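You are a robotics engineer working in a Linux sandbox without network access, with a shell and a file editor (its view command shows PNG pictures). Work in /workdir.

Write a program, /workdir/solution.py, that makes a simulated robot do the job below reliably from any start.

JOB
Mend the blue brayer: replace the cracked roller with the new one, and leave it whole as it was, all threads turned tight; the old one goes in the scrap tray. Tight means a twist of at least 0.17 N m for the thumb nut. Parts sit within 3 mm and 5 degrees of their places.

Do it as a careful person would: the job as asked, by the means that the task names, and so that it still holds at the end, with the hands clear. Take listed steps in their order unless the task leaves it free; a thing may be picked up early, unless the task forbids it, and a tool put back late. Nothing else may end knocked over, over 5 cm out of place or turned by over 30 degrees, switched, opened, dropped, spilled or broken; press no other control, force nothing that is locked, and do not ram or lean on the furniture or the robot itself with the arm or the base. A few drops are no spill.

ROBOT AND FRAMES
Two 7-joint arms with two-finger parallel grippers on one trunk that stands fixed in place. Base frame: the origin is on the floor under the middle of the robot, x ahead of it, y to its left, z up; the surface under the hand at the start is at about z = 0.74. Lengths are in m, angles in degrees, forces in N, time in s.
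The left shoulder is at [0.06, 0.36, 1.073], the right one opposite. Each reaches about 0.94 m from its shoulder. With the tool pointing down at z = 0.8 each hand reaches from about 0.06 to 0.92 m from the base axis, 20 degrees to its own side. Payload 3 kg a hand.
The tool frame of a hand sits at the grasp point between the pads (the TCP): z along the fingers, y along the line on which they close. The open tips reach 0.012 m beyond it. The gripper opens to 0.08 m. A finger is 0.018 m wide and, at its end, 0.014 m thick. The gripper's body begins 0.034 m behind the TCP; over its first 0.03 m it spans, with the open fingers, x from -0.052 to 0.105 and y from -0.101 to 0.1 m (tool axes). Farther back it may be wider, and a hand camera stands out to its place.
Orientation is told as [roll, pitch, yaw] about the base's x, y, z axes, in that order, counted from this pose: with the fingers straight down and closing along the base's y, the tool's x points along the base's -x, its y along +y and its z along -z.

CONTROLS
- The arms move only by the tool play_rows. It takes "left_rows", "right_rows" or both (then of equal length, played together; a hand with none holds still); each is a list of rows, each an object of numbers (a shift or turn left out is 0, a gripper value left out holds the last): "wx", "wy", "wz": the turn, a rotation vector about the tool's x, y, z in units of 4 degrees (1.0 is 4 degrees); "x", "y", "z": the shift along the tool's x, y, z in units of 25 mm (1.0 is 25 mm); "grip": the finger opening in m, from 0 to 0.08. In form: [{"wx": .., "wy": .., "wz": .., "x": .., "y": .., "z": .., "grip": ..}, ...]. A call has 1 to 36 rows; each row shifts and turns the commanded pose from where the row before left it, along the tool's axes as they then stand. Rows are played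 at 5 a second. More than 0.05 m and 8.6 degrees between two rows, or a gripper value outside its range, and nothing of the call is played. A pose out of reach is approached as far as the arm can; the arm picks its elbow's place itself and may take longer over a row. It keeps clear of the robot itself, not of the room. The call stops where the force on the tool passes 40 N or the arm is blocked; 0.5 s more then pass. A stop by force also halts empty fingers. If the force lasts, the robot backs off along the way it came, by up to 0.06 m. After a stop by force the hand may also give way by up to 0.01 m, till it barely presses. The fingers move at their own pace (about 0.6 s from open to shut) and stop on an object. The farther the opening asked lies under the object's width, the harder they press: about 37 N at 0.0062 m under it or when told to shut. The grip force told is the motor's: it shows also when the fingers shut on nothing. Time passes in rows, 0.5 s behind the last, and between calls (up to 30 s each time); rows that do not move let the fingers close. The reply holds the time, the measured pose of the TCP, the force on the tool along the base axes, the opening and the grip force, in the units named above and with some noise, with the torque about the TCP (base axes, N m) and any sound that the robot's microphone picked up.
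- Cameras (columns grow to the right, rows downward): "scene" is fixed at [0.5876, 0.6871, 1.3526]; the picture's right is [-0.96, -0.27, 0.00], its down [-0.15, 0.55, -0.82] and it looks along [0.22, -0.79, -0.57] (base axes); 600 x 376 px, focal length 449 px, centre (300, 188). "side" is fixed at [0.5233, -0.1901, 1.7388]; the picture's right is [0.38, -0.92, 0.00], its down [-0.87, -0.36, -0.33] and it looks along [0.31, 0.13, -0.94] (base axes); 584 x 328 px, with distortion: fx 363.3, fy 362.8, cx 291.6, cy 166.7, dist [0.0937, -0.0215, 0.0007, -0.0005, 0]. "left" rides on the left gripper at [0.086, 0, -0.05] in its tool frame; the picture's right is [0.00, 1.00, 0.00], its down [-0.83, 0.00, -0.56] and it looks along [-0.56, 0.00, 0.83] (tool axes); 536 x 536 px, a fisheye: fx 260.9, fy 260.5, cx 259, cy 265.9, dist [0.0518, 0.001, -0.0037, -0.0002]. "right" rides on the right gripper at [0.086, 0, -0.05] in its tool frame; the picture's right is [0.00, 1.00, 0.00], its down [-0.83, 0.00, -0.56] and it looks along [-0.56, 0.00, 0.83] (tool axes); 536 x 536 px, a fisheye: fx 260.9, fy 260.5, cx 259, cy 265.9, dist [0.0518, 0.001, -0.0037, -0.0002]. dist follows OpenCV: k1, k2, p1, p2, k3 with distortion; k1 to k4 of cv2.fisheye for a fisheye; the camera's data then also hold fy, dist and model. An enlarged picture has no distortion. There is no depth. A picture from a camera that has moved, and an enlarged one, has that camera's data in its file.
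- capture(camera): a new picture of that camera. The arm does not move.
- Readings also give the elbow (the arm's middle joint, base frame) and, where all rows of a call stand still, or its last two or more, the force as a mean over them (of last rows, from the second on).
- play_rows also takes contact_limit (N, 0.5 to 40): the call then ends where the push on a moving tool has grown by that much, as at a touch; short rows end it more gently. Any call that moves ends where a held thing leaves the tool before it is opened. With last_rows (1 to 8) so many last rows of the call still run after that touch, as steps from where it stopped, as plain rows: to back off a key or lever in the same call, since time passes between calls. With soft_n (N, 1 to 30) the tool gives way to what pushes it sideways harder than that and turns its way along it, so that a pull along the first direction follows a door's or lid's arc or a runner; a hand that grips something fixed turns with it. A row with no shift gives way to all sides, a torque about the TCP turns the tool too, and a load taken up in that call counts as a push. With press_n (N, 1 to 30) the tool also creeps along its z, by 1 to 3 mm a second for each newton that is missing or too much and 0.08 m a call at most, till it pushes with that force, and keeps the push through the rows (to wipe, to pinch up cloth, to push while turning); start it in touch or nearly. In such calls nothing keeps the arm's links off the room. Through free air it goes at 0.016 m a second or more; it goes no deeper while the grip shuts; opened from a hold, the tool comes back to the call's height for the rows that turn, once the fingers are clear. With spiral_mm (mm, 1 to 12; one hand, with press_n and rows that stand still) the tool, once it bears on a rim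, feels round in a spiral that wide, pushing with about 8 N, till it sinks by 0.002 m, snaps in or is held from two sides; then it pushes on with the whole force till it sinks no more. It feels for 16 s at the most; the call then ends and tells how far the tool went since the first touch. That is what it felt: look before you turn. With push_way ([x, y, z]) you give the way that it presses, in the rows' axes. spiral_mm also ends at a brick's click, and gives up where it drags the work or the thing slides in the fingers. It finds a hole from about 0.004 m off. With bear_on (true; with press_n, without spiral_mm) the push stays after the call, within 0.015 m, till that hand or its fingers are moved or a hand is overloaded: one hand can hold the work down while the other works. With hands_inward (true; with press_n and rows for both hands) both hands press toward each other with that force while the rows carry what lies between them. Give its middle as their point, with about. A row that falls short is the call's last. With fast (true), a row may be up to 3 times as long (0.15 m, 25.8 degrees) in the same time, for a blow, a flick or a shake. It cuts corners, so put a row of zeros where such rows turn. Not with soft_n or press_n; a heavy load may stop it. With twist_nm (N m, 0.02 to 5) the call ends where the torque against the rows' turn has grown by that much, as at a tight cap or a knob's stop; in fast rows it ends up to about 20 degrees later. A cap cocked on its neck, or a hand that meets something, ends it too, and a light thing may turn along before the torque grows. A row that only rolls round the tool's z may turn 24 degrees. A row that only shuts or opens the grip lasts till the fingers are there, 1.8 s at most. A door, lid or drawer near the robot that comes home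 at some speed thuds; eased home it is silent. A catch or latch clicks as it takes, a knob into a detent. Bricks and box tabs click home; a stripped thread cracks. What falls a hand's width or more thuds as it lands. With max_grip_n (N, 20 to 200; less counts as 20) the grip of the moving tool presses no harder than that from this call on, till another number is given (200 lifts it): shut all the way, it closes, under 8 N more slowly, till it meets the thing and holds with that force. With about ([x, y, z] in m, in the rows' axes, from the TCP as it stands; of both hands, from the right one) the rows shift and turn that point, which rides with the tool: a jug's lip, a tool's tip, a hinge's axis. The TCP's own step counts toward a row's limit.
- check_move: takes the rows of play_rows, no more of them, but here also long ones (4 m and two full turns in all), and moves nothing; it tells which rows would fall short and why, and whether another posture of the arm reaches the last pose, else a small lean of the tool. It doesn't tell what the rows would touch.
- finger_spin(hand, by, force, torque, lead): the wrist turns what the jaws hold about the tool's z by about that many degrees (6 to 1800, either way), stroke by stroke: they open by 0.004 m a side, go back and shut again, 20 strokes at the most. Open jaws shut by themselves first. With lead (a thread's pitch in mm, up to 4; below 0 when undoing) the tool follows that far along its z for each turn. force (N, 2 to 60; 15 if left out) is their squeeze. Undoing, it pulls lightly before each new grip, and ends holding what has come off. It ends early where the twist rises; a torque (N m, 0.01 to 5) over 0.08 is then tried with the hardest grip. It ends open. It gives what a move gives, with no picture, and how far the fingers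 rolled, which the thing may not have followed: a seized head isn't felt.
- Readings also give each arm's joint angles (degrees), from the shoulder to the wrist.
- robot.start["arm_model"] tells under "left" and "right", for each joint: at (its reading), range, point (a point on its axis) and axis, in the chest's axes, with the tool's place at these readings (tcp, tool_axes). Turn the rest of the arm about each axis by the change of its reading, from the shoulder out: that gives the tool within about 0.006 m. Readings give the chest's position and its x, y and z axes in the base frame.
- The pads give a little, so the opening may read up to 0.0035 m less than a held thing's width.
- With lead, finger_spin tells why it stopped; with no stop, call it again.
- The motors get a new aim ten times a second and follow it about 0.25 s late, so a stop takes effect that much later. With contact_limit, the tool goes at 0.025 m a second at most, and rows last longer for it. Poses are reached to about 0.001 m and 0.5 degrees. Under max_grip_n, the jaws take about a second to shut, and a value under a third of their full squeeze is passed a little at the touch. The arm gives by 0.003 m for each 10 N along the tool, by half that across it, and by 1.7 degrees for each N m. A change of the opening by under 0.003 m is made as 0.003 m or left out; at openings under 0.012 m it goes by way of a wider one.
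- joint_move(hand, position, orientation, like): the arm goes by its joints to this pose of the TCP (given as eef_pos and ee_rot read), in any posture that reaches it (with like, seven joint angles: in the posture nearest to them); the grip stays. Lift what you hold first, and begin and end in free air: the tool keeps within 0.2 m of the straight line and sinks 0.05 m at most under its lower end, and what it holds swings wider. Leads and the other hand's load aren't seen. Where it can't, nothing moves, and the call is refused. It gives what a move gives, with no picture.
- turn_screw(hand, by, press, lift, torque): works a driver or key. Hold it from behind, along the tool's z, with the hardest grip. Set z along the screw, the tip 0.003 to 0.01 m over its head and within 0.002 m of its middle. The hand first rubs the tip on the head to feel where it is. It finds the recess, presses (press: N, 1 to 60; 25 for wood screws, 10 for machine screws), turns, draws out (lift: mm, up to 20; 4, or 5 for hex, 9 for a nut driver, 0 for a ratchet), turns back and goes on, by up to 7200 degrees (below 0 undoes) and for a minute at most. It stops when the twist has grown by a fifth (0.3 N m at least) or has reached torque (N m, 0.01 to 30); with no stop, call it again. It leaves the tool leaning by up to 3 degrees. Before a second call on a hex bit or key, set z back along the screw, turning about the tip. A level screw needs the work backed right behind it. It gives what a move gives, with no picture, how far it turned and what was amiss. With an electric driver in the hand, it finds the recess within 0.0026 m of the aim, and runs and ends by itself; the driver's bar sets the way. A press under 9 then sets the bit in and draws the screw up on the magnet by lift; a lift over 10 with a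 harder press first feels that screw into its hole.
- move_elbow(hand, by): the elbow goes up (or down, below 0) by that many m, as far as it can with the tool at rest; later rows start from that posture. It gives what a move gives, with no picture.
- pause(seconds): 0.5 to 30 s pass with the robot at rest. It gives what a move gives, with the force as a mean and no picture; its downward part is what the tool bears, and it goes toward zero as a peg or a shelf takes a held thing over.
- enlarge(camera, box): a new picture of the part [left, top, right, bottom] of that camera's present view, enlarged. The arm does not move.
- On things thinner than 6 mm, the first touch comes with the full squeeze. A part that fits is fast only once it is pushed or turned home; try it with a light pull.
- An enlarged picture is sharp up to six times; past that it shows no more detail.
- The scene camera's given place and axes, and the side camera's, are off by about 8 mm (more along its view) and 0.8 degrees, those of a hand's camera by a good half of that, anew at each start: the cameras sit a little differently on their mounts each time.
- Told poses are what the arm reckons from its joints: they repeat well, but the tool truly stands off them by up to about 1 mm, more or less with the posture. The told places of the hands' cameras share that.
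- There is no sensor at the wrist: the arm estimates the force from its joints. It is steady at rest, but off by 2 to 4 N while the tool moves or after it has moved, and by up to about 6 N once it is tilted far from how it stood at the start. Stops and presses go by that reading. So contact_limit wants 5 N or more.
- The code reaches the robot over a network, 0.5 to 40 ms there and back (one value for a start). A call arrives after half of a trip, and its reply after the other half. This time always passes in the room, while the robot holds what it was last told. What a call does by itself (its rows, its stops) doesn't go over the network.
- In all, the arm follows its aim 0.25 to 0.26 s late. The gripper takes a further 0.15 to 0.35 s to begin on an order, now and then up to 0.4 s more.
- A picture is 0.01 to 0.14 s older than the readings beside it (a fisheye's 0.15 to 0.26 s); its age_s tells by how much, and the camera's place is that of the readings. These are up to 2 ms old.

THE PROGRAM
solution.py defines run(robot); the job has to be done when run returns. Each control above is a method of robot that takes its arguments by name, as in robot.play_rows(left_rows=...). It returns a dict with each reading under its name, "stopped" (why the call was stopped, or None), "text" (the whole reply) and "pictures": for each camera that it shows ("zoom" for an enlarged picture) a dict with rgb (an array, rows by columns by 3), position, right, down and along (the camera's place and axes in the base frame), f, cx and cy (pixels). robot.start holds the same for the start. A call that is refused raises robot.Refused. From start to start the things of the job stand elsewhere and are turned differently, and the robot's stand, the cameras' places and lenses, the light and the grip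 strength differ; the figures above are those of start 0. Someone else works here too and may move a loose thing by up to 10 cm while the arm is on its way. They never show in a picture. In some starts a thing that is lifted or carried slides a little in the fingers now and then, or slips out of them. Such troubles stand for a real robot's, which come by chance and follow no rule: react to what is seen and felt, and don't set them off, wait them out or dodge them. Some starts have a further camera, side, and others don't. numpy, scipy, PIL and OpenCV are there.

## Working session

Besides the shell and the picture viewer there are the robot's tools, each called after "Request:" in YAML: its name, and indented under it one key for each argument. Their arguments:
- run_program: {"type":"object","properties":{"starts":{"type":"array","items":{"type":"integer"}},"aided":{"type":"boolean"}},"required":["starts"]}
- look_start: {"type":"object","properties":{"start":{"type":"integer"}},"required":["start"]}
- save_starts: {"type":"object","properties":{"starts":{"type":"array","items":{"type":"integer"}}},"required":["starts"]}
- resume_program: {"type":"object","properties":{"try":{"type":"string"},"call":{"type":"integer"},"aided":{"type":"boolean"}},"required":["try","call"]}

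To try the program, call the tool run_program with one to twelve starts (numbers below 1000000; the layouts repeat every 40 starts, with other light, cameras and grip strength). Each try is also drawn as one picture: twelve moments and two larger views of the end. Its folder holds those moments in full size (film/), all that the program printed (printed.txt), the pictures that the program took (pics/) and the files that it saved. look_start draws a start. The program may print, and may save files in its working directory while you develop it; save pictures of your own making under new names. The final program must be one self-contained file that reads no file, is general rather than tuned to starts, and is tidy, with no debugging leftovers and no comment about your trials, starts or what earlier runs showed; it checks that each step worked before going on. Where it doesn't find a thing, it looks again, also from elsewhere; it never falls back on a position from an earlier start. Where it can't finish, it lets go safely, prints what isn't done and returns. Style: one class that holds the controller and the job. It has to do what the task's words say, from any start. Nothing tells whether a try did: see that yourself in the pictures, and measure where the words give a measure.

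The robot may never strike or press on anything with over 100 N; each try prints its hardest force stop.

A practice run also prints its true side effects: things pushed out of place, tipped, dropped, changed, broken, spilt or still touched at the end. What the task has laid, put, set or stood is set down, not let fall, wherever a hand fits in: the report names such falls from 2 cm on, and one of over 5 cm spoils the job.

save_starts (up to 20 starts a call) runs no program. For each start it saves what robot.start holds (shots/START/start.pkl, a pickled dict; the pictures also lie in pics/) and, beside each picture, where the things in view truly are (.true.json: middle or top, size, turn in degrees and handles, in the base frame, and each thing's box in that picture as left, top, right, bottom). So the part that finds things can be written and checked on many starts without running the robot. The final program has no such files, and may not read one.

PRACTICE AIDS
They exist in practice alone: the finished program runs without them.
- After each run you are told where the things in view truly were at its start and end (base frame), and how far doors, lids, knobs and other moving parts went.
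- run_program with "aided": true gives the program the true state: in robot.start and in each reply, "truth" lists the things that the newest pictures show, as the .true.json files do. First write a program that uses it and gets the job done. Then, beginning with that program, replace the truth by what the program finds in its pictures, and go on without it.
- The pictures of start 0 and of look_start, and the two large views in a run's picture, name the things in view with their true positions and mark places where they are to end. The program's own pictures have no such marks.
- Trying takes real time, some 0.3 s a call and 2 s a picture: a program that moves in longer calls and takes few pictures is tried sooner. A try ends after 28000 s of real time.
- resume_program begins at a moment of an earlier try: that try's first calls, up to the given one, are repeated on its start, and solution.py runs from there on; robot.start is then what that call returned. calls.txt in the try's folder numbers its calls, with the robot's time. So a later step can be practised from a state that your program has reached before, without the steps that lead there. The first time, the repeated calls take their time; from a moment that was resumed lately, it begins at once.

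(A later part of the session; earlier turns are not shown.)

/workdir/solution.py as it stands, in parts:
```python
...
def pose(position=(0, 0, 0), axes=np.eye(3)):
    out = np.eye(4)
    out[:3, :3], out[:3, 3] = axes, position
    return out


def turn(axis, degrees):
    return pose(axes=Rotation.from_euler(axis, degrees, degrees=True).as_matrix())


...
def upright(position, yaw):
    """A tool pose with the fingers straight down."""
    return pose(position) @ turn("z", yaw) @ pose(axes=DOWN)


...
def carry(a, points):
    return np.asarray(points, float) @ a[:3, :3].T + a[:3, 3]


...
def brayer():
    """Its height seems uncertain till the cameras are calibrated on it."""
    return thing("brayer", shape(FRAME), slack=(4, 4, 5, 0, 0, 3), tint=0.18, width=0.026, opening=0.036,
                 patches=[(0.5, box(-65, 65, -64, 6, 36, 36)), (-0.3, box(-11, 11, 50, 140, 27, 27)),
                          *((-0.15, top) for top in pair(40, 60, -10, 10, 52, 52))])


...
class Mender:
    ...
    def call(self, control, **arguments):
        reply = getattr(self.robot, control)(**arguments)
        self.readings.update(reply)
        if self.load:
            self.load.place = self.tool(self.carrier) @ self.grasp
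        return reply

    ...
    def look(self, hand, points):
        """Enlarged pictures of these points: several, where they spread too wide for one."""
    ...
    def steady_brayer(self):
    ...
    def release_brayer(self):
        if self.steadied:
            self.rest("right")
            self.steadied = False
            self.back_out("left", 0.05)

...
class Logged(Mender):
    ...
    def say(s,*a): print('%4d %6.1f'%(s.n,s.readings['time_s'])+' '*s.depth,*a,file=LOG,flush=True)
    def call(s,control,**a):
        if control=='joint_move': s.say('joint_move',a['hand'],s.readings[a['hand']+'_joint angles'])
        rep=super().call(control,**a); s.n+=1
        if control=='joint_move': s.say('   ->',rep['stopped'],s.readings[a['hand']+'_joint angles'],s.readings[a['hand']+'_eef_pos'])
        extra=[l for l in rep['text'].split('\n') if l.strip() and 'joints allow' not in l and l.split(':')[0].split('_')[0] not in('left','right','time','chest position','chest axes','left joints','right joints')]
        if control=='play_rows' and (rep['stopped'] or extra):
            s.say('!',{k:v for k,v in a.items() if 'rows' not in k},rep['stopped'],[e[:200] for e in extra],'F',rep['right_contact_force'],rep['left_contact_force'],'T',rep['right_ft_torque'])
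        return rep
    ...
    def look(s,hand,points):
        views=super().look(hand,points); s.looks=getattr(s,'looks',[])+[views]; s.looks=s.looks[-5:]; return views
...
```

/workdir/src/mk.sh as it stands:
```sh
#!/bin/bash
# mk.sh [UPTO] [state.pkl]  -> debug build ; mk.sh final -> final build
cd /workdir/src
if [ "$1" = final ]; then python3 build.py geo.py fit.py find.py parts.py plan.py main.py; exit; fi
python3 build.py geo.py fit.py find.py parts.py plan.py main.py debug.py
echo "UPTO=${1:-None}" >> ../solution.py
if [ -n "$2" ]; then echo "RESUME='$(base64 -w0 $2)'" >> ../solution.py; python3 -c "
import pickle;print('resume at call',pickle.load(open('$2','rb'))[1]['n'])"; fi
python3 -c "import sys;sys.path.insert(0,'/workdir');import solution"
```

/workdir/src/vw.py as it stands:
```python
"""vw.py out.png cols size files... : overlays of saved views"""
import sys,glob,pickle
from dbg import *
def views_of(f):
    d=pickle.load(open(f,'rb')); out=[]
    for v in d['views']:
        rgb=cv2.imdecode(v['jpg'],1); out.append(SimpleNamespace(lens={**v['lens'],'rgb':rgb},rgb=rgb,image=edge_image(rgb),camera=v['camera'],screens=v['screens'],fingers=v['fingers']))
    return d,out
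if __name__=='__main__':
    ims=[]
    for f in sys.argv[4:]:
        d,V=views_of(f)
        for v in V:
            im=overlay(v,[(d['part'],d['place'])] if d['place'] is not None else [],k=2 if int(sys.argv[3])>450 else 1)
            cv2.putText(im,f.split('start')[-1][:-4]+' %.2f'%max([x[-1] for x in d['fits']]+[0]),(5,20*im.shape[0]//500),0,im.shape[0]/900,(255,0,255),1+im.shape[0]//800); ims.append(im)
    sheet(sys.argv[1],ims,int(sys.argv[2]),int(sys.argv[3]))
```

```bash
cd /workdir/runs; cut -c1-210 030_start139/log.txt | sed 's/stopped in row/SR/' | grep -v "match\|steer miss" | head -100
```

```text
 333  559.0 =========== STEP 9 cpu 1 [8.2, 37.5, 16.6, 121.4, 29.9, 10.8, -79.9] [-13.9, 61.1, 58.4, 91.1, -57.7, 62.4, -48.0]
 333  559.0 bring near thumb nut
 333  559.0  take near thumb nut Way(right,[ 595.2 -125.6  761.5][-180.   -0. -150.])
 334  563.0      L [604.4 113.3 767.3] F [-0.9, 0.8, 5.5] T [0.08, -0.14, 0.12] gap 0.0269 39.4 | Rz 0.9492 F [0.7, 0.9, 1.6] 16 ['left_rows']
 334  563.0   joint_move right [-70.5, 25.9, 61.5, 119.5, -29.2, 51.2, 7.5]
 335  565.5      -> None [-11.1, 12.8, -0.9, 121.0, 0.0, 46.2, -12.2] [0.62, -0.4799, 0.9498]
 336  568.4      L [604.4 113.3 767.3] F [-1.1, -0.1, 5.9] T [0.09, -0.14, 0.13] gap 0.0269 38.8 | Rz 0.8084 F [-0.8, 1.5, 1.2] 12 ['left_rows']
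 339  570.2       L [604.4 113.3 767.3] F [-1.0, 0.5, 5.5] T [0.08, -0.15, 0.14] gap 0.0269 39.1 | Rz 0.8061 F [0.6, 1.4, 2.2] 1 ['left_rows']
 340  571.0       L [604.4 113.3 767.3] F [-0.9, 0.3, 5.6] T [0.08, -0.14, 0.15] gap 0.0269 39.4 | Rz 0.8061 F [0.5, 1.3, 2.2] 1 ['left_rows']
 341  571.6       L [604.4 113.3 767.3] F [-0.8, 0.4, 5.4] T [0.09, -0.13, 0.16] gap 0.0269 39.1 | Rz 0.8075 F [0.4, 1.1, 2.4] 1 ['left_rows']
 342  574.5        L [604.4 113.3 767.3] F [-0.6, 0.2, 5.6] T [0.09, -0.09, 0.13] gap 0.0269 39.3 | Rz 0.7611 F [0.9, 1.0, 2.1] 12 ['left_rows', 'contact_limit']
 342  574.5    ease right [ 595.2 -125.8  761.5][-180.   -0. -150.] -> 0.0005 gaps 0.0269 0.0362 F [0.9, 1.0, 2.1]
 343  575.7       L [604.4 113.3 767.3] F [-0.9, 0.5, 5.7] T [0.09, -0.15, 0.14] gap 0.0269 39.4 | Rz 0.7612 F [0.8, 1.1, 1.9] 1 ['left_rows']
 343  575.7   close_on right [ 595.2 -125.8  761.5][-180.   -0. -150.] -> True gaps 0.0269 0.0237 F [0.8, 1.1, 1.9]
 343  575.7  take -> True
 343  575.7  insert
 344  579.1      L [604.4 113.3 767.3] F [-1.1, 0.3, 6.0] T [0.11, -0.13, 0.13] gap 0.0269 39.2 | Rz 0.8235 F [0.6, -0.3, 1.2] 14 ['left_rows']
 345  579.8      L [604.4 113.3 767.3] F [-0.9, 0.4, 5.6] T [0.02, -0.16, 0.09] gap 0.0269 39.3 | Rz 0.822 F [1.3, 1.0, 1.7] 1 ['left_rows']
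 346  580.5      L [604.4 113.3 767.3] F [-0.9, 0.3, 5.8] T [0.09, -0.15, 0.15] gap 0.0269 38.5 | Rz 0.8223 F [1.3, 1.1, 1.8] 1 ['left_rows']
 347  581.4      L [604.4 113.3 767.3] F [-1.1, 0.3, 5.5] T [0.04, -0.16, 0.08] gap 0.0269 38.6 | Rz 0.8225 F [0.8, 1.6, 0.5] 1 ['left_rows']
 350  583.3      L [604.4 113.3 767.3] F [-0.8, 0.2, 5.5] T [0.09, -0.15, 0.19] gap 0.0269 39.3 | Rz 0.8225 F [-0.4, 0.4, -0.1] 1 ['left_rows']
 351  584.0      L [604.4 113.3 767.4] F [-0.9, 0.3, 5.8] T [0.05, -0.17, 0.12] gap 0.0269 38.5 | Rz 0.8222 F [-1.3, 0.9, 0.0] 1 ['left_rows']
 352  584.7      L [604.4 113.3 767.4] F [-0.9, 0.3, 5.6] T [0.06, -0.16, 0.12] gap 0.0269 38.8 | Rz 0.8222 F [-1.3, 0.9, -0.1] 1 ['left_rows']
 353  585.4      L [604.4 113.3 767.4] F [-0.9, 0.1, 6.0] T [0.03, -0.11, 0.06] gap 0.0269 38.6 | Rz 0.8157 F [2.1, 0.1, 1.9] 1 ['left_rows']
 354  586.1      L [604.4 113.3 767.4] F [-0.6, 0.3, 5.0] T [0.09, -0.12, 0.12] gap 0.0269 39.3 | Rz 0.8155 F [1.9, -0.6, 2.8] 1 ['left_rows']
 355  586.8      L [604.4 113.3 767.4] F [-1.3, 0.5, 6.0] T [0.11, -0.17, 0.11] gap 0.0269 39.3 | Rz 0.8145 F [0.5, 0.0, 2.1] 1 ['left_rows']
 358  588.7      L [604.4 113.3 767.4] F [-0.7, 0.3, 5.2] T [0.04, -0.13, 0.1] gap 0.0269 39.2 | Rz 0.8163 F [1.6, 2.0, 1.0] 1 ['left_rows']
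 359  589.4      L [604.4 113.3 767.4] F [-1.1, 0.6, 5.8] T [0.09, -0.13, 0.16] gap 0.0269 39.1 | Rz 0.8153 F [0.8, 1.9, 0.3] 1 ['left_rows']
 360  590.1      L [604.4 113.3 767.4] F [-0.9, 0.5, 6.3] T [0.08, -0.07, 0.15] gap 0.0269 38.9 | Rz 0.8156 F [0.8, 0.9, 2.2] 1 ['left_rows']
 361  595.5   ! {'press_n': 5, 'spiral_mm': 3.0} SR 2 (right hand): it sank and bears again, or is held from two sides; the commanded pose is now the measured one ['the right tool went since the fir
 361  595.5      L [604.4 113.5 768.1] F [-0.4, 0.3, 0.3] T [0.05, -0.29, 0.12] gap 0.0266 39.6 | Rz 0.8082 F [-0.6, 0.8, 1.6] 2 ['press_n', 'spiral_mm']
 361  595.5   screw_down near thumb nut
 362  597.4       L [604.5 113.4 768.4] F [-1.4, 0.9, 0.3] T [0.04, -0.25, 0.14] gap 0.0266 38.5 | Rz 0.808 F [0.8, 1.3, 1.3] 7 ['left_rows']
 363  599.8        L [604.5 113.4 768.4] F [-1.6, 1.5, 0.5] T [0.01, -0.2, 0.12] gap 0.0266 38.9 | Rz 0.8019 F [0.7, 0.8, 1.0] 7 ['left_rows']
 365  600.8    nut_rise near thumb nut -> 0.0061 gaps 0.0266 0.0317 F [0.7, 0.7, 1.0]
 366  603.6        L [604.5 113.4 768.4] F [-1.4, 1.1, 0.5] T [0.03, -0.24, 0.12] gap 0.0266 39.4 | Rz 0.8036 F [-0.1, 0.5, 4.1] 7 ['left_rows']
 367  605.2        L [604.5 113.4 768.5] F [-1.1, 0.5, 0.7] T [0.01, -0.26, 0.1] gap 0.0266 39.3 | Rz 0.8033 F [0.2, 0.5, 4.0] 5 ['left_rows', 'twist_nm']
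 368  609.1        L [604.5 113.2 768.4] F [-0.9, -0.1, 1.0] T [0.04, -0.25, 0.06] gap 0.0266 39.1 | Rz 0.8024 F [0.9, 0.7, 4.4] 11 ['left_rows']
 369  610.6        L [604.5 113.2 768.4] F [-0.8, -0.3, 1.1] T [0.03, -0.21, 0.1] gap 0.0266 39.3 | Rz 0.8021 F [-0.2, 1.6, 1.6] 5 ['left_rows', 'twist_nm']
 370  614.3        L [604.6 113.3 768.5] F [-0.9, 0.1, 2.1] T [0.06, -0.27, 0.1] gap 0.0266 39.6 | Rz 0.802 F [0.2, -0.7, 2.0] 10 ['left_rows']
 371  615.8        L [604.9 113.9 768.6] F [1.4, 0.7, 1.4] T [0.13, -0.24, 0.25] gap 0.0262 38.9 | Rz 0.802 F [-2.4, -1.4, 1.5] 5 ['left_rows', 'twist_nm']
 372  620.2        L [604.5 113.7 768.8] F [-0.8, 2.1, 4.3] T [0.04, -0.24, 0.2] gap 0.0262 39.2 | Rz 0.8033 F [0.4, -0.2, 3.8] 11 ['left_rows']
 373  622.1        L [604.6 113.7 768.8] F [-0.1, 1.4, 3.6] T [0.1, -0.2, 0.17] gap 0.0262 39.6 | Rz 0.8029 F [-1.3, 1.2, 5.2] 5 ['left_rows', 'twist_nm']
 374  625.8        L [604.5 113.5 768.9] F [-0.9, 1.4, 3.9] T [0.0, -0.22, 0.12] gap 0.0262 39.4 | Rz 0.803 F [-0.4, -0.4, 3.5] 10 ['left_rows']
 375  627.3        L [604.5 113.4 768.9] F [-0.9, 1.0, 3.8] T [0.04, -0.19, 0.15] gap 0.0262 38.7 | Rz 0.8025 F [0.9, 0.6, 3.3] 5 ['left_rows', 'twist_nm']
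 376  630.8        L [604.6 113.7 768.9] F [-1.4, 1.7, 4.4] T [-0.01, -0.28, 0.19] gap 0.0262 39.0 | Rz 0.8021 F [1.5, -1.0, 3.8] 11 ['left_rows']
 377  632.3        L [604.6 113.6 769. ] F [-0.8, 1.3, 3.7] T [0.03, -0.21, 0.1] gap 0.0262 38.8 | Rz 0.8017 F [2.3, 0.8, 0.8] 5 ['left_rows', 'twist_nm']
 377  632.3    turn_down near thumb nut 24 -> False gaps 0.0262 0.0237 F [2.3, 0.8, 0.8]
 378  634.4        L [604.6 113.7 769. ] F [-1.6, 2.4, 4.4] T [-0.03, -0.24, 0.09] gap 0.0262 39.5 | Rz 0.8022 F [-0.1, 0.7, 1.4] 7 ['left_rows']
 380  635.4    nut_rise near thumb nut -> 0.0039 gaps 0.0262 0.0317 F [-0.1, 0.6, 1.5]
 381  638.3        L [604.9 114.1 769.1] F [0.3, 2.4, 4.2] T [0.0, -0.13, 0.16] gap 0.0262 39.5 | Rz 0.8037 F [-0.3, -0.2, 3.7] 7 ['left_rows']
 382  639.8        L [604.9 114.1 769.1] F [0.8, 1.9, 3.8] T [-0.02, -0.1, 0.16] gap 0.0262 38.9 | Rz 0.8034 F [-0.7, 0.7, 4.6] 5 ['left_rows', 'twist_nm']
 383  643.7        L [604.8 113.9 769.1] F [0.0, 2.5, 4.2] T [-0.02, -0.13, 0.19] gap 0.0259 38.6 | Rz 0.8024 F [0.3, 1.8, 2.7] 11 ['left_rows']
 384  645.2        L [604.9 113.6 769.4] F [0.5, 1.9, 3.7] T [-0.03, -0.17, 0.23] gap 0.0259 38.9 | Rz 0.8021 F [-6.5, -3.0, 6.1] 5 ['left_rows', 'twist_nm']
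 385  649.1        L [605.  113.7 769.4] F [0.5, 2.5, 4.3] T [-0.02, -0.12, 0.17] gap 0.0259 39.1 | Rz 0.8027 F [2.6, -1.7, 2.6] 10 ['left_rows']
 386  651.0        L [605.  113.7 769.5] F [0.8, 2.3, 4.1] T [0.01, -0.12, 0.25] gap 0.0259 39.1 | Rz 0.802 F [-2.4, -1.3, 3.6] 5 ['left_rows', 'twist_nm']
 387  654.9        L [605.  113.8 769.6] F [0.9, 1.7, 4.8] T [0.07, -0.03, 0.23] gap 0.0259 38.6 | Rz 0.8028 F [-1.1, 1.4, 2.4] 11 ['left_rows']
 388  656.5        L [605.  113.8 769.6] F [1.0, 1.5, 4.8] T [0.13, 0.03, 0.22] gap 0.0259 38.8 | Rz 0.8025 F [-3.7, -1.1, 4.3] 5 ['left_rows', 'twist_nm']
 389  660.4        L [605.1 113.9 769.7] F [0.4, 1.9, 4.9] T [0.09, -0.09, 0.26] gap 0.0259 38.9 | Rz 0.8023 F [0.1, 0.5, -0.5] 10 ['left_rows']
 390  662.3        L [605.1 113.9 769.7] F [0.6, 1.8, 4.8] T [0.11, -0.06, 0.21] gap 0.0259 39.1 | Rz 0.802 F [-0.2, 1.5, 0.0] 5 ['left_rows', 'twist_nm']
 391  665.8        L [604.9 113.5 769.8] F [0.3, 1.3, 4.0] T [0.0, -0.13, 0.24] gap 0.0259 39.7 | Rz 0.8029 F [-1.5, 0.4, 2.8] 10 ['left_rows']
 392  667.8        L [604.9 113.5 769.8] F [-0.2, 1.5, 5.1] T [0.01, -0.14, 0.25] gap 0.0259 39.0 | Rz 0.8026 F [0.7, 1.9, 1.6] 5 ['left_rows', 'twist_nm']
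 392  667.8    turn_down near thumb nut 24 -> False gaps 0.0259 0.0237 F [0.7, 1.9, 1.6]
 393  669.9        L [604.9 113.5 769.8] F [-0.9, 2.2, 5.2] T [-0.02, -0.19, 0.2] gap 0.0259 38.8 | Rz 0.8024 F [0.7, 0.8, 2.0] 7 ['left_rows']
 395  670.9    nut_rise near thumb nut -> 0.0018 gaps 0.0259 0.0317 F [0.6, 0.9, 2.0]
 396  673.6        L [604.9 113.5 769.8] F [-0.4, 1.5, 4.9] T [0.02, -0.16, 0.22] gap 0.0259 39.1 | Rz 0.8027 F [0.9, 0.5, 0.6] 6 ['left_rows']
 397  677.1        L [605.2 113.7 769.9] F [0.3, 1.6, 5.1] T [0.07, -0.15, 0.3] gap 0.0256 38.5 | Rz 0.8025 F [-1.8, -1.1, -0.3] 15 ['left_rows', 'twist_nm']
 398  680.5        L [605.2 114.  770.1] F [-0.4, 2.0, 6.0] T [0.08, -0.12, 0.3] gap 0.0256 39.2 | Rz 0.804 F [0.7, 2.4, 1.6] 10 ['left_rows']
 399  684.0        L [605.5 114.1 770.2] F [1.1, 1.6, 4.8] T [0.08, -0.14, 0.38] gap 0.0256 38.8 | Rz 0.8035 F [-5.8, -2.8, 3.3] 15 ['left_rows', 'twist_nm']
 400  688.0        L [605.5 114.1 770.3] F [1.0, 1.5, 5.0] T [0.06, -0.14, 0.43] gap 0.0256 38.5 | Rz 0.8031 F [-1.1, -1.0, 1.6] 10 ['left_rows']
 401  691.5        L [605.5 114.1 770.3] F [0.4, 1.7, 5.5] T [0.0, -0.18, 0.32] gap 0.0256 38.6 | Rz 0.8028 F [0.8, 1.7, 1.6] 15 ['left_rows', 'twist_nm']
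 402  695.0        L [605.3 113.6 770.4] F [0.7, 0.7, 5.6] T [0.03, -0.12, 0.32] gap 0.0256 39.4 | Rz 0.8038 F [0.3, 1.5, 1.7] 10 ['left_rows']
 403  698.5        L [605.  113.2 770.3] F [-0.1, 0.7, 6.1] T [0.03, -0.13, 0.17] gap 0.0256 39.0 | Rz 0.8037 F [-0.7, 1.3, 1.0] 15 ['left_rows', 'twist_nm']
 404  702.0        L [605.  113.2 770.3] F [-0.5, 0.7, 6.4] T [0.03, -0.14, 0.18] gap 0.0256 39.0 | Rz 0.8027 F [0.6, 2.1, 1.7] 10 ['left_rows']
 405  706.7        L [605.  113.1 770.3] F [-0.1, 0.5, 6.1] T [0.06, -0.13, 0.2] gap 0.0256 39.6 | Rz 0.8024 F [1.0, -0.1, 0.5] 15 ['left_rows', 'twist_nm']
 406  710.2        L [605.  113.3 770.4] F [0.3, 0.3, 6.0] T [0.06, -0.06, 0.19] gap 0.0253 38.7 | Rz 0.8029 F [0.0, -1.3, 1.9] 9 ['left_rows']
 407  711.6     ! {'twist_nm': 0.25} SR 3 (right hand): the torque grew by the amount asked; the commanded pose is now the measured one ['stopped in row 3 (right hand): the torque grew by the amount
 407  711.6        L [604.9 113.3 770.4] F [0.5, 0.1, 0.4] T [0.06, -0.09, 0.2] gap 0.0253 39.0 | Rz 0.8029 F [0.7, -0.2, -0.4] 15 ['left_rows', 'twist_nm']
 407  711.6    turn_down near thumb nut 8 -> False gaps 0.0253 0.0237 F [0.7, -0.2, -0.4]
 408  713.1        L [605.  113.3 770.7] F [0.1, -0.7, -0.1] T [0.08, -0.05, 0.17] gap 0.0253 38.5 | Rz 0.8029 F [1.3, 0.9, 0.0] 4 ['left_rows']
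 410  714.1    nut_rise near thumb nut -> 0.0003 gaps 0.0253 0.0317 F [1.4, 0.9, 0.0]
 411  716.4        L [605.2 113.6 770.6] F [0.7, 1.3, 0.4] T [0.07, -0.02, 0.19] gap 0.0253 38.8 | Rz 0.803 F [-0.9, -2.7, 0.1] 6 ['left_rows']
 412  717.4     ! {'twist_nm': 0.25} SR 3 (right hand): the torque grew by the amount asked; the commanded pose is now the measured one ['stopped in row 3 (right hand): the torque grew by the amount
 412  717.4        L [605.2 114.  770.9] F [-1.0, 0.3, 1.4] T [0.07, -0.04, 0.22] gap 0.0253 39.1 | Rz 0.8035 F [-0.6, -0.4, 2.5] 15 ['left_rows', 'twist_nm']
 413  720.0        L [605.6 114.2 771. ] F [-0.2, 0.0, 0.6] T [0.12, -0.1, 0.17] gap 0.025 39.1 | Rz 0.8029 F [0.3, 2.0, 0.3] 5 ['left_rows']
 414  720.8     ! {'twist_nm': 0.25} SR 2 (right hand): the torque grew by the amount asked; the commanded pose is now the measured one ['stopped in row 2 (right hand): the torque grew by the amount
 414  720.8        L [605.6 114.1 771.5] F [-1.3, -0.8, 1.7] T [0.05, -0.06, 0.18] gap 0.025 39.1 | Rz 0.8029 F [0.0, 2.9, 2.1] 15 ['left_rows', 'twist_nm']
 414  720.8    turn_down near thumb nut 8 -> True gaps 0.025 0.0237 F [0.0, 2.9, 2.1]
 415  722.7        L [605.9 114.3 771.4] F [-0.5, -0.9, 1.0] T [0.11, 0.02, 0.13] gap 0.025 39.2 | Rz 0.8027 F [1.2, 0.4, 1.4] 5 ['left_rows']
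 417  723.7    nut_rise near thumb nut -> 0.0003 gaps 0.025 0.0317 F [1.1, 0.5, 1.4]
 418  725.2       L [605.9 114.3 771.4] F [-0.4, -0.7, 0.9] T [0.12, 0.02, 0.14] gap 0.025 38.7 | Rz 0.8471 F [0.5, 1.7, -0.6] 4 ['left_rows']
 418  725.2 ALL DONE
```

```bash
cd /workdir/src; ./mk.sh 10 ../runs/028_start139/state09.pkl; cat > x24.py <<'E'
_c=Logged.call
def c2(s,control,**a):
    rep=_c(s,control,**a)
    if control=='play_rows': s.say('   L',np.round(np.array(rep['left_eef_pos'])*1000,1),'F',rep['left_contact_force'],'T',rep['left_ft_torque'],'gap',rep['left_finger_gap'],rep['left_gripper_force'],rep['stopped'] and 'STOP')
    return rep
Logged.call=c2
HOLD = pose((0, 0.120, 0.0195)) @ turn("x", -20) @ upright((0, 0, 0), -90)
_b=Logged.bring
def b2(s,p):
    s.release_brayer(); s.steady_brayer(); s.look('right',carry(s.brayer.place,[(0,.1,.02),(0,.14,.02)])); s.call('enlarge',camera='left',box=[130,150,400,420]); _b(s,p)
Logged.bring=b2
E
cat x24.py >> ../solution.py
```

```text
resume at call 333
```

Request:
resume_program:
  try: "028_start139"
  call: 333
  aided: true

```text
start 139: the program ran to its end; ended at 740 s after 96 calls; force stops 0; side effects: br frame is still touched; picture: runs/031_start139/film.png
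truly, at the start (base frame, m): brayer frame middle [0.668, 0.035, 0.766], turned -34.0 degrees; new roller middle [0.797, -0.243, 0.77], turned -32.0 degrees; keeper plate middle [0.632, -0.019, 0.786], turned -34.0 degrees; thumb nut middle [0.603, 0.028, 0.789], turned -34.0 degrees; thumb nut middle [0.686, -0.028, 0.789], turned -34.0 degrees; cracked roller middle [0.622, -0.035, 0.77], turned -34.0 degrees; scrap top [0.71, 0.3, 0.744], turned -87.0 degrees; scrap tray middle [0.71, 0.3, 0.755], turned -87.0 degrees; roller cradle middle [0.776, -0.277, 0.758], turned -32.0 degrees
truly, at the end (base frame, m): brayer frame middle [0.632, 0.039, 0.766], turned 20.0 degrees; new roller middle [0.661, -0.04, 0.77], turned 19.0 degrees; keeper plate middle [0.655, -0.022, 0.786], turned 19.0 degrees; thumb nut middle [0.599, -0.017, 0.789], turned 5.0 degrees; thumb nut middle [0.634, -0.185, 0.748], turned -48.0 degrees; cracked roller middle [0.71, 0.3, 0.766], turned -177.0 degrees; scrap top [0.71, 0.3, 0.744], turned -87.0 degrees; scrap tray middle [0.71, 0.3, 0.755], turned -87.0 degrees; roller cradle middle [0.776, -0.278, 0.758], turned -32.0 degrees; leaflet middle [1.032, 0.119, 0.873], turned -92.0 degrees
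done
```

```bash
cd /workdir/runs; grep "  L \[" 031_start139/log.txt | awk 'NR%3==1 || /STOP/' | cut -c1-130; ls 031_start139/pics | head -20
```

```text
 334  563.0    L [604.4 113.4 767.5] F [-0.8, 0.7, 5.3] T [0.01, -0.15, 0.12] gap 0.0269 39.0 None
 338  569.8    L [614.7  81.7 844.9] F [-1.3, 1.3, -0.3] T [0.07, -0.32, 0.08] gap 0.0499 0.0 None
 343  574.5     L [599.8 124.7 801.5] F [-1.6, -1.1, -0.8] T [0.13, -0.24, 0.23] gap 0.0499 0.1 None
 349  583.1      L [604.7 110.4 760.3] F [1.6, -0.5, 0.5] T [0.06, 0.17, -0.05] gap 0.0278 39.0 None
 354  586.3       L [604.7 110.4 760.4] F [0.8, 0.9, 0.7] T [0.02, 0.0, -0.04] gap 0.0278 39.6 None
 357  593.8      L [604.7 110.5 760.4] F [0.7, -0.6, 1.6] T [0.01, 0.13, -0.06] gap 0.0278 38.9 None
 360  595.9      L [604.7 110.6 760.4] F [0.7, 0.1, 1.7] T [0.05, 0.04, 0.01] gap 0.0278 39.0 None
 365  599.2      L [604.7 110.6 760.4] F [0.7, -0.2, 1.3] T [0.17, -0.09, 0.07] gap 0.0278 39.2 None
 370  602.5      L [604.7 110.6 760.4] F [0.8, 0.1, 1.5] T [0.08, 0.09, -0.06] gap 0.0278 39.3 None
 372  607.4      L [604.8 110.3 760.6] F [1.7, -0.3, 0.9] T [0.04, 0.13, -0.04] gap 0.0278 39.0 STOP
 373  609.3       L [604.7 110.2 760.6] F [1.3, -1.2, 0.2] T [0.15, -0.03, 0.08] gap 0.0278 39.7 None
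 378  617.0        L [605.  110.4 760.7] F [2.2, -0.2, 0.5] T [0.15, 0.05, 0.23] gap 0.0278 38.9 None
 381  625.7        L [604.9 110.4 760.8] F [0.9, 0.4, 0.7] T [0.07, -0.02, 0.24] gap 0.0278 39.1 None
 384  632.8        L [605.  110.4 760.9] F [1.6, -1.0, 1.3] T [0.1, 0.04, 0.24] gap 0.0278 38.9 None
 387  641.9        L [604.8 110.2 760.8] F [0.4, 0.5, 1.2] T [0.01, 0.03, 0.22] gap 0.0278 38.8 None
 392  649.2        L [605.1 110.6 760.6] F [1.5, 2.1, 0.6] T [0.07, 0.0, 0.36] gap 0.0275 39.0 None
 395  655.9        L [605.7 111.3 761.1] F [2.8, 2.3, 1.6] T [0.1, 0.13, 0.51] gap 0.0278 38.5 None
 398  665.8        L [604.9 110.9 761.4] F [1.5, 1.4, 3.6] T [0.17, 0.26, 0.24] gap 0.0275 39.1 None
 401  672.5        L [604.5 110.2 761.5] F [0.6, -0.1, 3.3] T [0.18, 0.09, 0.13] gap 0.0275 39.0 None
 404  680.2        L [604.5 110.2 761.5] F [0.1, -0.3, 3.7] T [0.19, 0.11, 0.22] gap 0.0275 39.0 None
 409  694.2        L [604.8 110.4 761.6] F [0.8, -0.4, 3.5] T [0.06, -0.05, 0.3] gap 0.0275 38.9 None
 412  705.1        L [605.6 111.1 761.9] F [3.0, -0.4, 3.3] T [0.22, 0.04, 0.45] gap 0.0275 39.0 None
 415  716.7        L [605.2 110.9 762.1] F [1.1, -0.5, 5.4] T [0.24, 0.39, 0.4] gap 0.0275 39.1 None
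 418  727.0        L [604.8 110.9 762.2] F [0.0, -1.2, 0.0] T [0.37, -0.04, 0.52] gap 0.0275 39.2 STOP
 423  733.1        L [605.4 111.2 762.3] F [-0.3, 0.7, -0.1] T [0.14, 0.1, 0.33] gap 0.0275 39.0 STOP
 425  736.2        L [606.2 112.2 762.5] F [0.0, 1.4, 1.0] T [0.21, -0.2, 0.35] gap 0.0275 38.9 STOP
 426  737.9        L [606.2 112.2 762.6] F [1.1, 0.9, -0.2] T [0.32, -0.12, 0.31] gap 0.0275 39.1 None
379_zoom.json
379_zoom.png
386_zoom.json
386_zoom.png
393_zoom.json
393_zoom.png
394_zoom.json
394_zoom.png
397_zoom.json
397_zoom.png
409_zoom.json
409_zoom.png
415_zoom.json
415_zoom.png
423_zoom.json
423_zoom.png
439_zoom.json
439_zoom.png
455_zoom.json
455_zoom.png
```

```bash
cd /workdir/src; ls ../runs/029_start121/v*_60[28]_* ../runs/029_start121/v*_591_* ../runs/029_start121/v*_554_*; python3 vw.py a.png 3 520 ../runs/029_start121/v*_554_near* ../runs/029_start121/v*_591_near* ../runs/029_start121/v*_60[28]_*; ls /workdir/view | head -3
```

```text
../runs/029_start121/v084_554_nearthumbnut_match.pkl
../runs/029_start121/v088_591_nearthumbnut_match.pkl
../runs/029_start121/v089_602_nearthumbnut_match.pkl
../runs/029_start121/v090_602_brayer_match.pkl
../runs/029_start121/v091_608_nearthumbnut_match.pkl
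../runs/029_start121/v092_608_brayer_match.pkl
a.jpg
a.png
b.png
```

View /workdir/view/a.png

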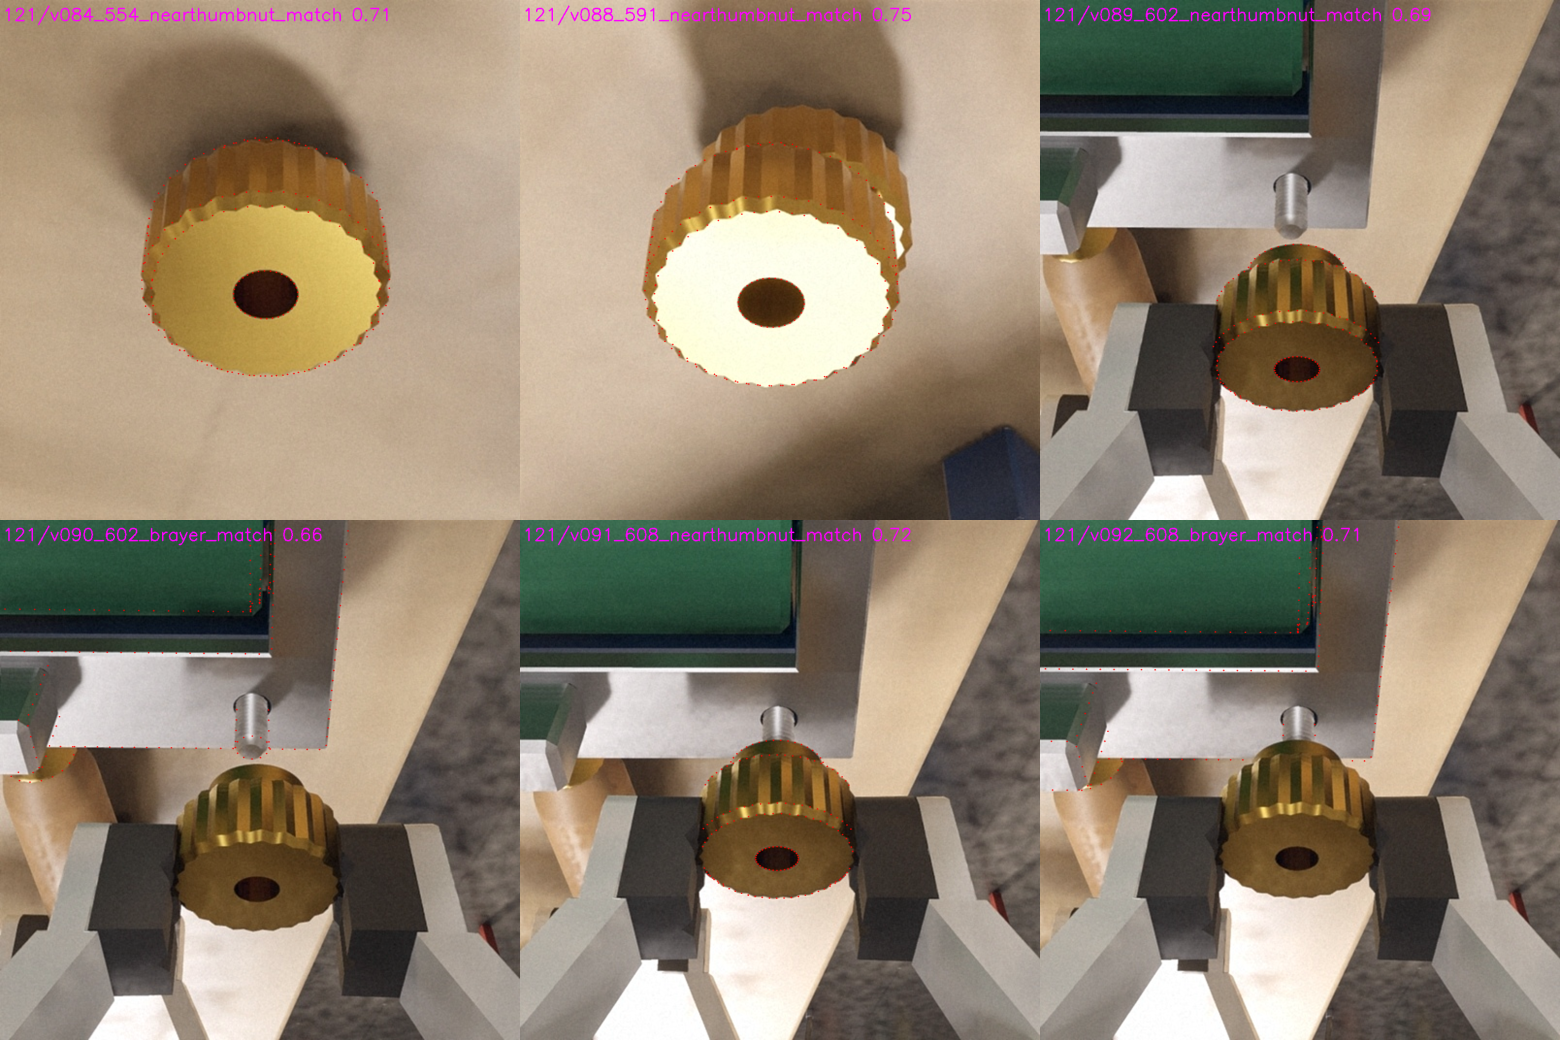

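```bash
cd /workdir/runs; grep -h -B1 "spiral_mm" 02[5689]_*/log.txt | grep -v "^--" | awk '/spiral/{ match($0,/touch: \[[^]]*\]/); printf "%s %.1fs %s | %s\n", prev, $2-t, substr($0,RSTART+7,RLENGTH-7), substr($0,index($0,"hand):")+7,30); next} {t=$2; prev=$3" "$4}' | head -50
```

```text
match brayer 5.8s [-0.0006, 0.0015, -0.0051] | it sank and bears again, or is
steer miss 4.1s [0.0002, 0.0008, -0.0051] | it sank and bears again, or is
match brayer 10.5s [-0.0007, -0.0013, -0.005] | it sank and bears again, or is
steer miss 10.5s [0.0009, 0.0014, -0.0001] | it sank and bears again, or is
match brayer 8.9s [0.0008, 0.002, -0.0049] | it sank and bears again, or is
steer miss 5.2s [0.0011, 0.0015, -0.0001] | the held thing left the tool; 
steer miss 7.6s [0.0017, 0.0026, -0.005] | it sank and bears again, or is
steer miss 6.0s [-0.0002, -0.0004, 0.0] | it sank and bears again, or is
match brayer 11.9s [0.0015, 0.0014, -0.0051] | it sank and bears again, or is
match brayer 6.0s [0.0, 0.0014, -0.005] | it sank and bears again, or is
match brayer 11.6s [-0.0006, 0.0, -0.005] | it sank and bears again, or is
steer miss 7.6s [-0.0013, -0.0027, -0.0001] | it sank and bears again, or is
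match brayer 6.1s [-0.0018, 0.0019, -0.0051] | it sank and bears again, or is
match brayer 13.8s [-0.0032, -0.0025, -0.0002] | it sank and bears again, or is
match brayer 9.0s [-0.0005, 0.0017, -0.005] | it sank and bears again, or is
```

```bash
cd /workdir/runs; for f in 02[5689]_*/log.txt 03*/log.txt; do awk '/match .*thumb nut/{match($0,/err\[[^]]*\]/); n=substr($0,RSTART+3,RLENGTH-3); match($0,/step \[[^]]*\]/); ns=substr($0,RSTART+5,RLENGTH-5)} /match brayer/{match($0,/err\[[^]]*\]/); b=substr($0,RSTART+3,RLENGTH-3); y=$(NF-2)} /spiral_mm/{match($0,/touch: \[[^]]*\]/); printf "%s nut%s brayer%s %s went %s\n", substr(FILENAME,1,12), n,b,y,substr($0,RSTART+7,RLENGTH-7)}' $f; done
```

```text
026_start46/ nut[-0.1  2.  -0.8] brayer[-0.3 -1.4 -0. ] -10.8/-10.0 went [-0.0006, 0.0015, -0.0051]
026_start46/ nut[-0.5  1.7  0.2] brayer[0.7 0.  0. ] -10.7/-10.0 went [0.0002, 0.0008, -0.0051]
028_start124 nut[-0.3  0.8 -0. ] brayer[-0.1 -0.9 -0. ] -20.6/-21.0 went [-0.0007, -0.0013, -0.005]
028_start124 nut[ 0.7  1.7 -0.4] brayer[ 0.1 -1.2 -0. ] -19.3/-20.0 went [0.0009, 0.0014, -0.0001]
028_start126 nut[-0.4  1.1 -1. ] brayer[-0.8 -0.3 -0. ] -12.6/-13.0 went [0.0008, 0.002, -0.0049]
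028_start126 nut[ 0.3  1.3 -0.3] brayer[-0.  -0.6 -0. ] -13.1/-14.0 went [0.0011, 0.0015, -0.0001]
028_start131 nut[-1.1  1.2 -0.7] brayer[-1.1  0.2 -0. ] 0.1/0.0 went [0.0017, 0.0026, -0.005]
028_start138 nut[-0.6  1.9 -0.3] brayer[0.  0.3 0. ] -0.1/1.0 went [-0.0002, -0.0004, 0.0]
028_start138 nut[-0.5  2.1 -0.7] brayer[-0.2  1.3  0. ] -1.7/-1.0 went [0.0015, 0.0014, -0.0051]
028_start139 nut[-0.5  0.6 -0.3] brayer[ 0.3 -1.1 -0. ] 19.3/19.0 went [0.0, 0.0014, -0.005]
028_start139 nut[ 0.2  1.1 -0.4] brayer[ 0.2 -1.2 -0. ] 20.0/19.0 went [-0.0006, 0.0, -0.005]
028_start160 nut[ 0.7  0.3 -0.6] brayer[ 1.8 -0.6 -0. ] 9.1/9.0 went [-0.0013, -0.0027, -0.0001]
028_start160 nut[ 0.5  0.1 -0.1] brayer[ 1.2 -1.  -0. ] 9.8/10.0 went [-0.0018, 0.0019, -0.0051]
029_start121 nut[-0.5  1.9 -0.7] brayer[ 0.5  0.4 -0. ] 9.2/10.0 went [-0.0032, -0.0025, -0.0002]
029_start154 nut[-0.8  1.  -0.5] brayer[-0.2  0.3 -0. ] 22.3/23.0 went [-0.0005, 0.0017, -0.005]
030_start139 nut[ 0.3  0.9 -0.1] brayer[ 0.1 -1.  -0. ] 19.3/19.0 went [0.0001, 0.0003, -0.0001]
030_start139 nut[ 0.3  0.9 -0.1] brayer[ 0.1 -1.  -0. ] 19.3/19.0 went 
031_start139 nut[-0.5  0.4  0. ] brayer[-0.4 -1.6  0.4] 19.7/19.0 went [-0.0006, 0.0008, -0.005]
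```

```bash
cd /workdir/runs; grep -n "new roller\|cradle\|FAILED\|roll_clear\|Error" 029_start197/log.txt | cut -c1-230 | head -30; ls 029_start197/v*roller* 029_start197/v*cradle* | head -20
```

```text
14:  46   70.3 match new roller 1 True share [0.45, 0.47] step [ 6.4 -5.  -7.4  0.  -5.7  3.2] err[ 14.5   3.9 -16.4] yaw 67.8/63.0 tilt 0
15:  46   70.3 spot right new roller True [ 827.5 -141.1  751.6][-0.3 -7.9 67.8] err[ 14.5   3.9 -16.4] yaw 67.8/63.0 tilt 0 cpu 0.7 [0.47, 0.45]
16:  48   73.6 match roller cradle 1 True share [0.68] step [-0.2 -0.9 -0.   0.  -0.  -0.1] err[ 0.7 -0.3 -0. ] yaw 153.7/-26.0 tilt 0
17:  48   73.6 spot right roller cradle True [ 834.7 -165.3  740. ][  0.   -0.  153.7] err[ 0.7 -0.3 -0. ] yaw 153.7/-26.0 tilt 0 cpu 2.2 [0.68]
18:  50   74.8 match new roller 1 True share [0.48, 0.63] step [-7.3 11.  17.1  0.   7.7 -4.8] err[ 0.6 -0.7 -0.6] yaw 63.0/63.0 tilt 0
21:  50   74.8 set_aside new roller [Way(right,),Way(right,)]
22:  50   74.8  roll_clear new roller
23:  54   80.7   match new roller 1 True share [0.78] step [-0.1  1.3  0.6 -0.   0.3 -0.2] err[-0.6 -0.2  0. ] yaw 62.8/63.0 tilt 0
24:  57   81.8   match roller cradle 2 True share [0.51, 0.5] step [ 0.6 -0.9 -0.   0.  -0.   0.1] err[ 0.6  0.8 -0. ] yaw 153.8/-26.0 tilt 0
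30:  66   93.3   match new roller 1 True share [0.09, 0.69] step [-1.  23.5  2.  -0.   1.7  0.7] err[-0.6 -1.3  2. ] yaw 63.5/63.0 tilt 1
31:  66   93.3  roll_clear -> True
32:  66   93.3  roll_clear new roller
33:  66   93.3  roll_clear -> False
34:  66   93.3  drag_near new roller
36:  66   93.3  look_closely new roller
37:  69   96.6   match new roller 1 True share [0.73] step [ 1.   0.5 -1.5  0.  -1.8 -0.6] err[-0.6 -0.2  0.5] yaw 62.9/63.0 tilt 1
38:  69   96.6  roll_clear new roller
39:  72   99.8   match new roller 1 True share [0.8] step [-0.1  0.1  0.1 -0.   0.1  0. ] err[-0.7 -0.2  0.6] yaw 62.9/63.0 tilt 1
40:  75  101.0   match roller cradle 2 True share [0.53, 0.53] step [-0.  -0.2 -0.   0.  -0.  -0.1] err[ 0.7  0.9 -0. ] yaw 153.7/-26.0 tilt 0
44:  83  111.2   match new roller 1 True share [0.08, 0.48] step [ 6.6 23.7  0.8  0.   4.   1.6] err[2.6 5.6 1.4] yaw 64.5/63.0 tilt 1
45:  83  111.2  roll_clear -> True
46:  83  111.2  roll_clear new roller
47:  83  111.2  roll_clear -> False
48:  83  111.2  drag_near new roller
50:  83  111.2  look_closely new roller
51:  86  114.2   match new roller 1 True share [0.74] step [-6.4  0.2 -1.6  0.  -4.2 -1.5] err[-0.4 -0.3  0.3] yaw 63.0/63.0 tilt 1
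52:  86  114.2  roll_clear new roller
53:  89  117.5   match new roller 1 True share [0.81] step [-0.5  0.2  0.3 -0.   0.2 -0. ] err[-0.8 -0.6  0.5] yaw 63.0/63.0 tilt 1
54:  92  118.7   match roller cradle 2 True share [0.52, 0.51] step [-0.1  0.4 -0.   0.  -0.   0. ] err[ 0.6  0.5 -0. ] yaw 153.7/-26.0 tilt 0
59: 101  130.1   match new roller 1 True share [0.76] step [ 0.7 14.8 -0.4  0.  -0.   0. ] err[-0.3 -0.2  0.1] yaw 63.0/63.0 tilt 22
029_start197/v007_46_newroller_match.pkl
029_start197/v008_46_newroller_spot.pkl
029_start197/v009_48_rollercradle_match.pkl
029_start197/v009_48_rollercradle_match.pkl
029_start197/v010_48_rollercradle_spot.pkl
029_start197/v010_48_rollercradle_spot.pkl
029_start197/v011_50_newroller_match.pkl
029_start197/v012_54_newroller_match.pkl
029_start197/v013_57_rollercradle_match.pkl
029_start197/v013_57_rollercradle_match.pkl
029_start197/v014_66_newroller_match.pkl
029_start197/v015_69_newroller_match.pkl
029_start197/v016_72_newroller_match.pkl
029_start197/v017_75_rollercradle_match.pkl
029_start197/v017_75_rollercradle_match.pkl
029_start197/v018_83_newroller_match.pkl
029_start197/v019_86_newroller_match.pkl
029_start197/v020_89_newroller_match.pkl
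029_start197/v021_92_rollercradle_match.pkl
029_start197/v021_92_rollercradle_match.pkl
```

```bash
cd /workdir/runs; sed -n '19,140p' 029_start197/log.txt | cut -c1-200 | grep -v "steer miss" | sed 's/stopped in row/SR/; s/the force on the tool changed.*/limit/'
```

```text
  50   74.8 =========== STEP 1 cpu 14 [-10.3, 12.8, -1.8, 121.0, 0.5, 46.3, -12.5] [5.8, 23.1, 9.5, 98.0, -4.5, 59.0, 16.9]
  50   74.8 choose_bench -> [663.  40. 740.][ 0.  0. 10.] gaps 0.0801 0.0801 F [-0.6, 1.0, 0.6]
  50   74.8 set_aside new roller [Way(right,),Way(right,)]
  50   74.8  roll_clear new roller
  54   80.7   match new roller 1 True share [0.78] step [-0.1  1.3  0.6 -0.   0.3 -0.2] err[-0.6 -0.2  0. ] yaw 62.8/63.0 tilt 0
  57   81.8   match roller cradle 2 True share [0.51, 0.5] step [ 0.6 -0.9 -0.   0.  -0.   0.1] err[ 0.6  0.8 -0. ] yaw 153.8/-26.0 tilt 0
  61   87.3   ease right [ 811.7 -155.8  791.8][ 169.2   21.6 -121.2] -> 0.0008 gaps 0.0801 0.056 F [0.7, 1.9, -1.2]
  62   89.6    ! {'contact_limit': 9} SR 8 (right hand): limit
  63   90.8    ! {'contact_limit': 9} SR 2 (right hand): limit
  63   90.8   ease right [ 839.3 -169.9  791.8][ 169.2   21.6 -121.2] -> 0.0058 gaps 0.0801 0.056 F [-0.1, 1.0, 0.5]
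  66   93.3   match new roller 1 True share [0.09, 0.69] step [-1.  23.5  2.  -0.   1.7  0.7] err[-0.6 -1.3  2. ] yaw 63.5/63.0 tilt 1
  66   93.3  roll_clear -> True
  66   93.3  roll_clear new roller
  66   93.3  roll_clear -> False
  66   93.3  drag_near new roller
  66   93.3  drag_near -> False
  66   93.3  look_closely new roller
  69   96.6   match new roller 1 True share [0.73] step [ 1.   0.5 -1.5  0.  -1.8 -0.6] err[-0.6 -0.2  0.5] yaw 62.9/63.0 tilt 1
  69   96.6  roll_clear new roller
  72   99.8   match new roller 1 True share [0.8] step [-0.1  0.1  0.1 -0.   0.1  0. ] err[-0.7 -0.2  0.6] yaw 62.9/63.0 tilt 1
  75  101.0   match roller cradle 2 True share [0.53, 0.53] step [-0.  -0.2 -0.   0.  -0.  -0.1] err[ 0.7  0.9 -0. ] yaw 153.7/-26.0 tilt 0
  79  106.5   ease right [ 811.6 -155.7  792.3][ 169.2   21.6 -121.1] -> 0.0017 gaps 0.0801 0.056 F [0.6, 1.3, 0.7]
  80  108.8   ease right [ 839.2 -169.9  792.3][ 169.2   21.6 -121.1] -> 0.0052 gaps 0.0801 0.0563 F [-0.8, 1.9, 6.5]
  83  111.2   match new roller 1 True share [0.08, 0.48] step [ 6.6 23.7  0.8  0.   4.   1.6] err[2.6 5.6 1.4] yaw 64.5/63.0 tilt 1
  83  111.2  roll_clear -> True
  83  111.2  roll_clear new roller
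  83  111.2  roll_clear -> False
  83  111.2  drag_near new roller
  83  111.2  drag_near -> False
  83  111.2  look_closely new roller
  86  114.2   match new roller 1 True share [0.74] step [-6.4  0.2 -1.6  0.  -4.2 -1.5] err[-0.4 -0.3  0.3] yaw 63.0/63.0 tilt 1
  86  114.2  roll_clear new roller
  89  117.5   match new roller 1 True share [0.81] step [-0.5  0.2  0.3 -0.   0.2 -0. ] err[-0.8 -0.6  0.5] yaw 63.0/63.0 tilt 1
  92  118.7   match roller cradle 2 True share [0.52, 0.51] step [-0.1  0.4 -0.   0.  -0.   0. ] err[ 0.6  0.5 -0. ] yaw 153.7/-26.0 tilt 0
  96  124.2   ease right [ 811.5 -156.2  792.3][ 169.2   21.6 -121.1] -> 0.0012 gaps 0.0801 0.056 F [-0.7, 1.2, -0.5]
  97  126.5    ! {'contact_limit': 9} SR 8 (right hand): limit
  98  127.7    ! {'contact_limit': 9} SR 2 (right hand): limit
  98  127.7   ease right [ 839.1 -170.3  792.3][ 169.2   21.6 -121.1] -> 0.0061 gaps 0.0801 0.056 F [0.5, 1.3, 0.0]
 101  130.1   match new roller 1 True share [0.76] step [ 0.7 14.8 -0.4  0.  -0.   0. ] err[-0.3 -0.2  0.1] yaw 63.0/63.0 tilt 22
 101  130.1  roll_clear -> True
 101  130.1  roll_clear new roller
 101  130.1  roll_clear -> False
 101  130.1  drag_near new roller
 101  130.1  drag_near -> False
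 101  130.1  look_closely new roller
 104  133.1   match new roller 1 True share [0.77] step [ 0.2 -0.5 -0.3 -0.  -0.2  0. ] err[ 0.2 -0.2 -0.2] yaw 63.0/63.0 tilt 22
 104  133.1 FAILED
Traceback (most recent call last):
  File "solution.py", line 1634, in run
    pickle.dump((i,s.state()),open('state%02d.pkl'%i,'wb')); s.say('=========== STEP',i,'cpu %.0f'%time.process_time(),s.readings['left_joint angles'],s.readings['right_joint angles']); steps[i]()
                                                                                                                                                                                          ~~~~~~~~^^
  File "solution.py", line 1490, in steady_brayer
    self.bench_brayer()
    ~~~~~~~~~~~~~~~~~^^
  File "solution.py", line 1477, in bench_brayer
    self.set_aside(part, seat_ways(part))
    ~~~~~~~~~~~~~~^^^^^^^^^^^^^^^^^^^^^^^
  File "solution.py", line 1649, in f
    try: out=getattr(Mender,name)(s,*a,**k)
             ~~~~~~~~~~~~~~~~~~~~^^^^^^^^^^
  File "solution.py", line 1265, in set_aside
    raise RuntimeError(f"the {item.name} would not be set aside")
RuntimeError: the new roller would not be set aside
```

```bash
cd /workdir/src; R=../runs/029_start197; python3 vw.py a.png 4 420 $R/v012* $R/v013* $R/v014* $R/v015* $R/v018* $R/v019*  $R/v022*; grep -l "roll_clear new" ../runs/*/log.txt
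```

```text
../runs/026_start117/log.txt
../runs/026_start120/log.txt
../runs/028_start138/log.txt
../runs/028_start157/log.txt
../runs/028_start160/log.txt
../runs/029_start154/log.txt
../runs/029_start197/log.txt
```

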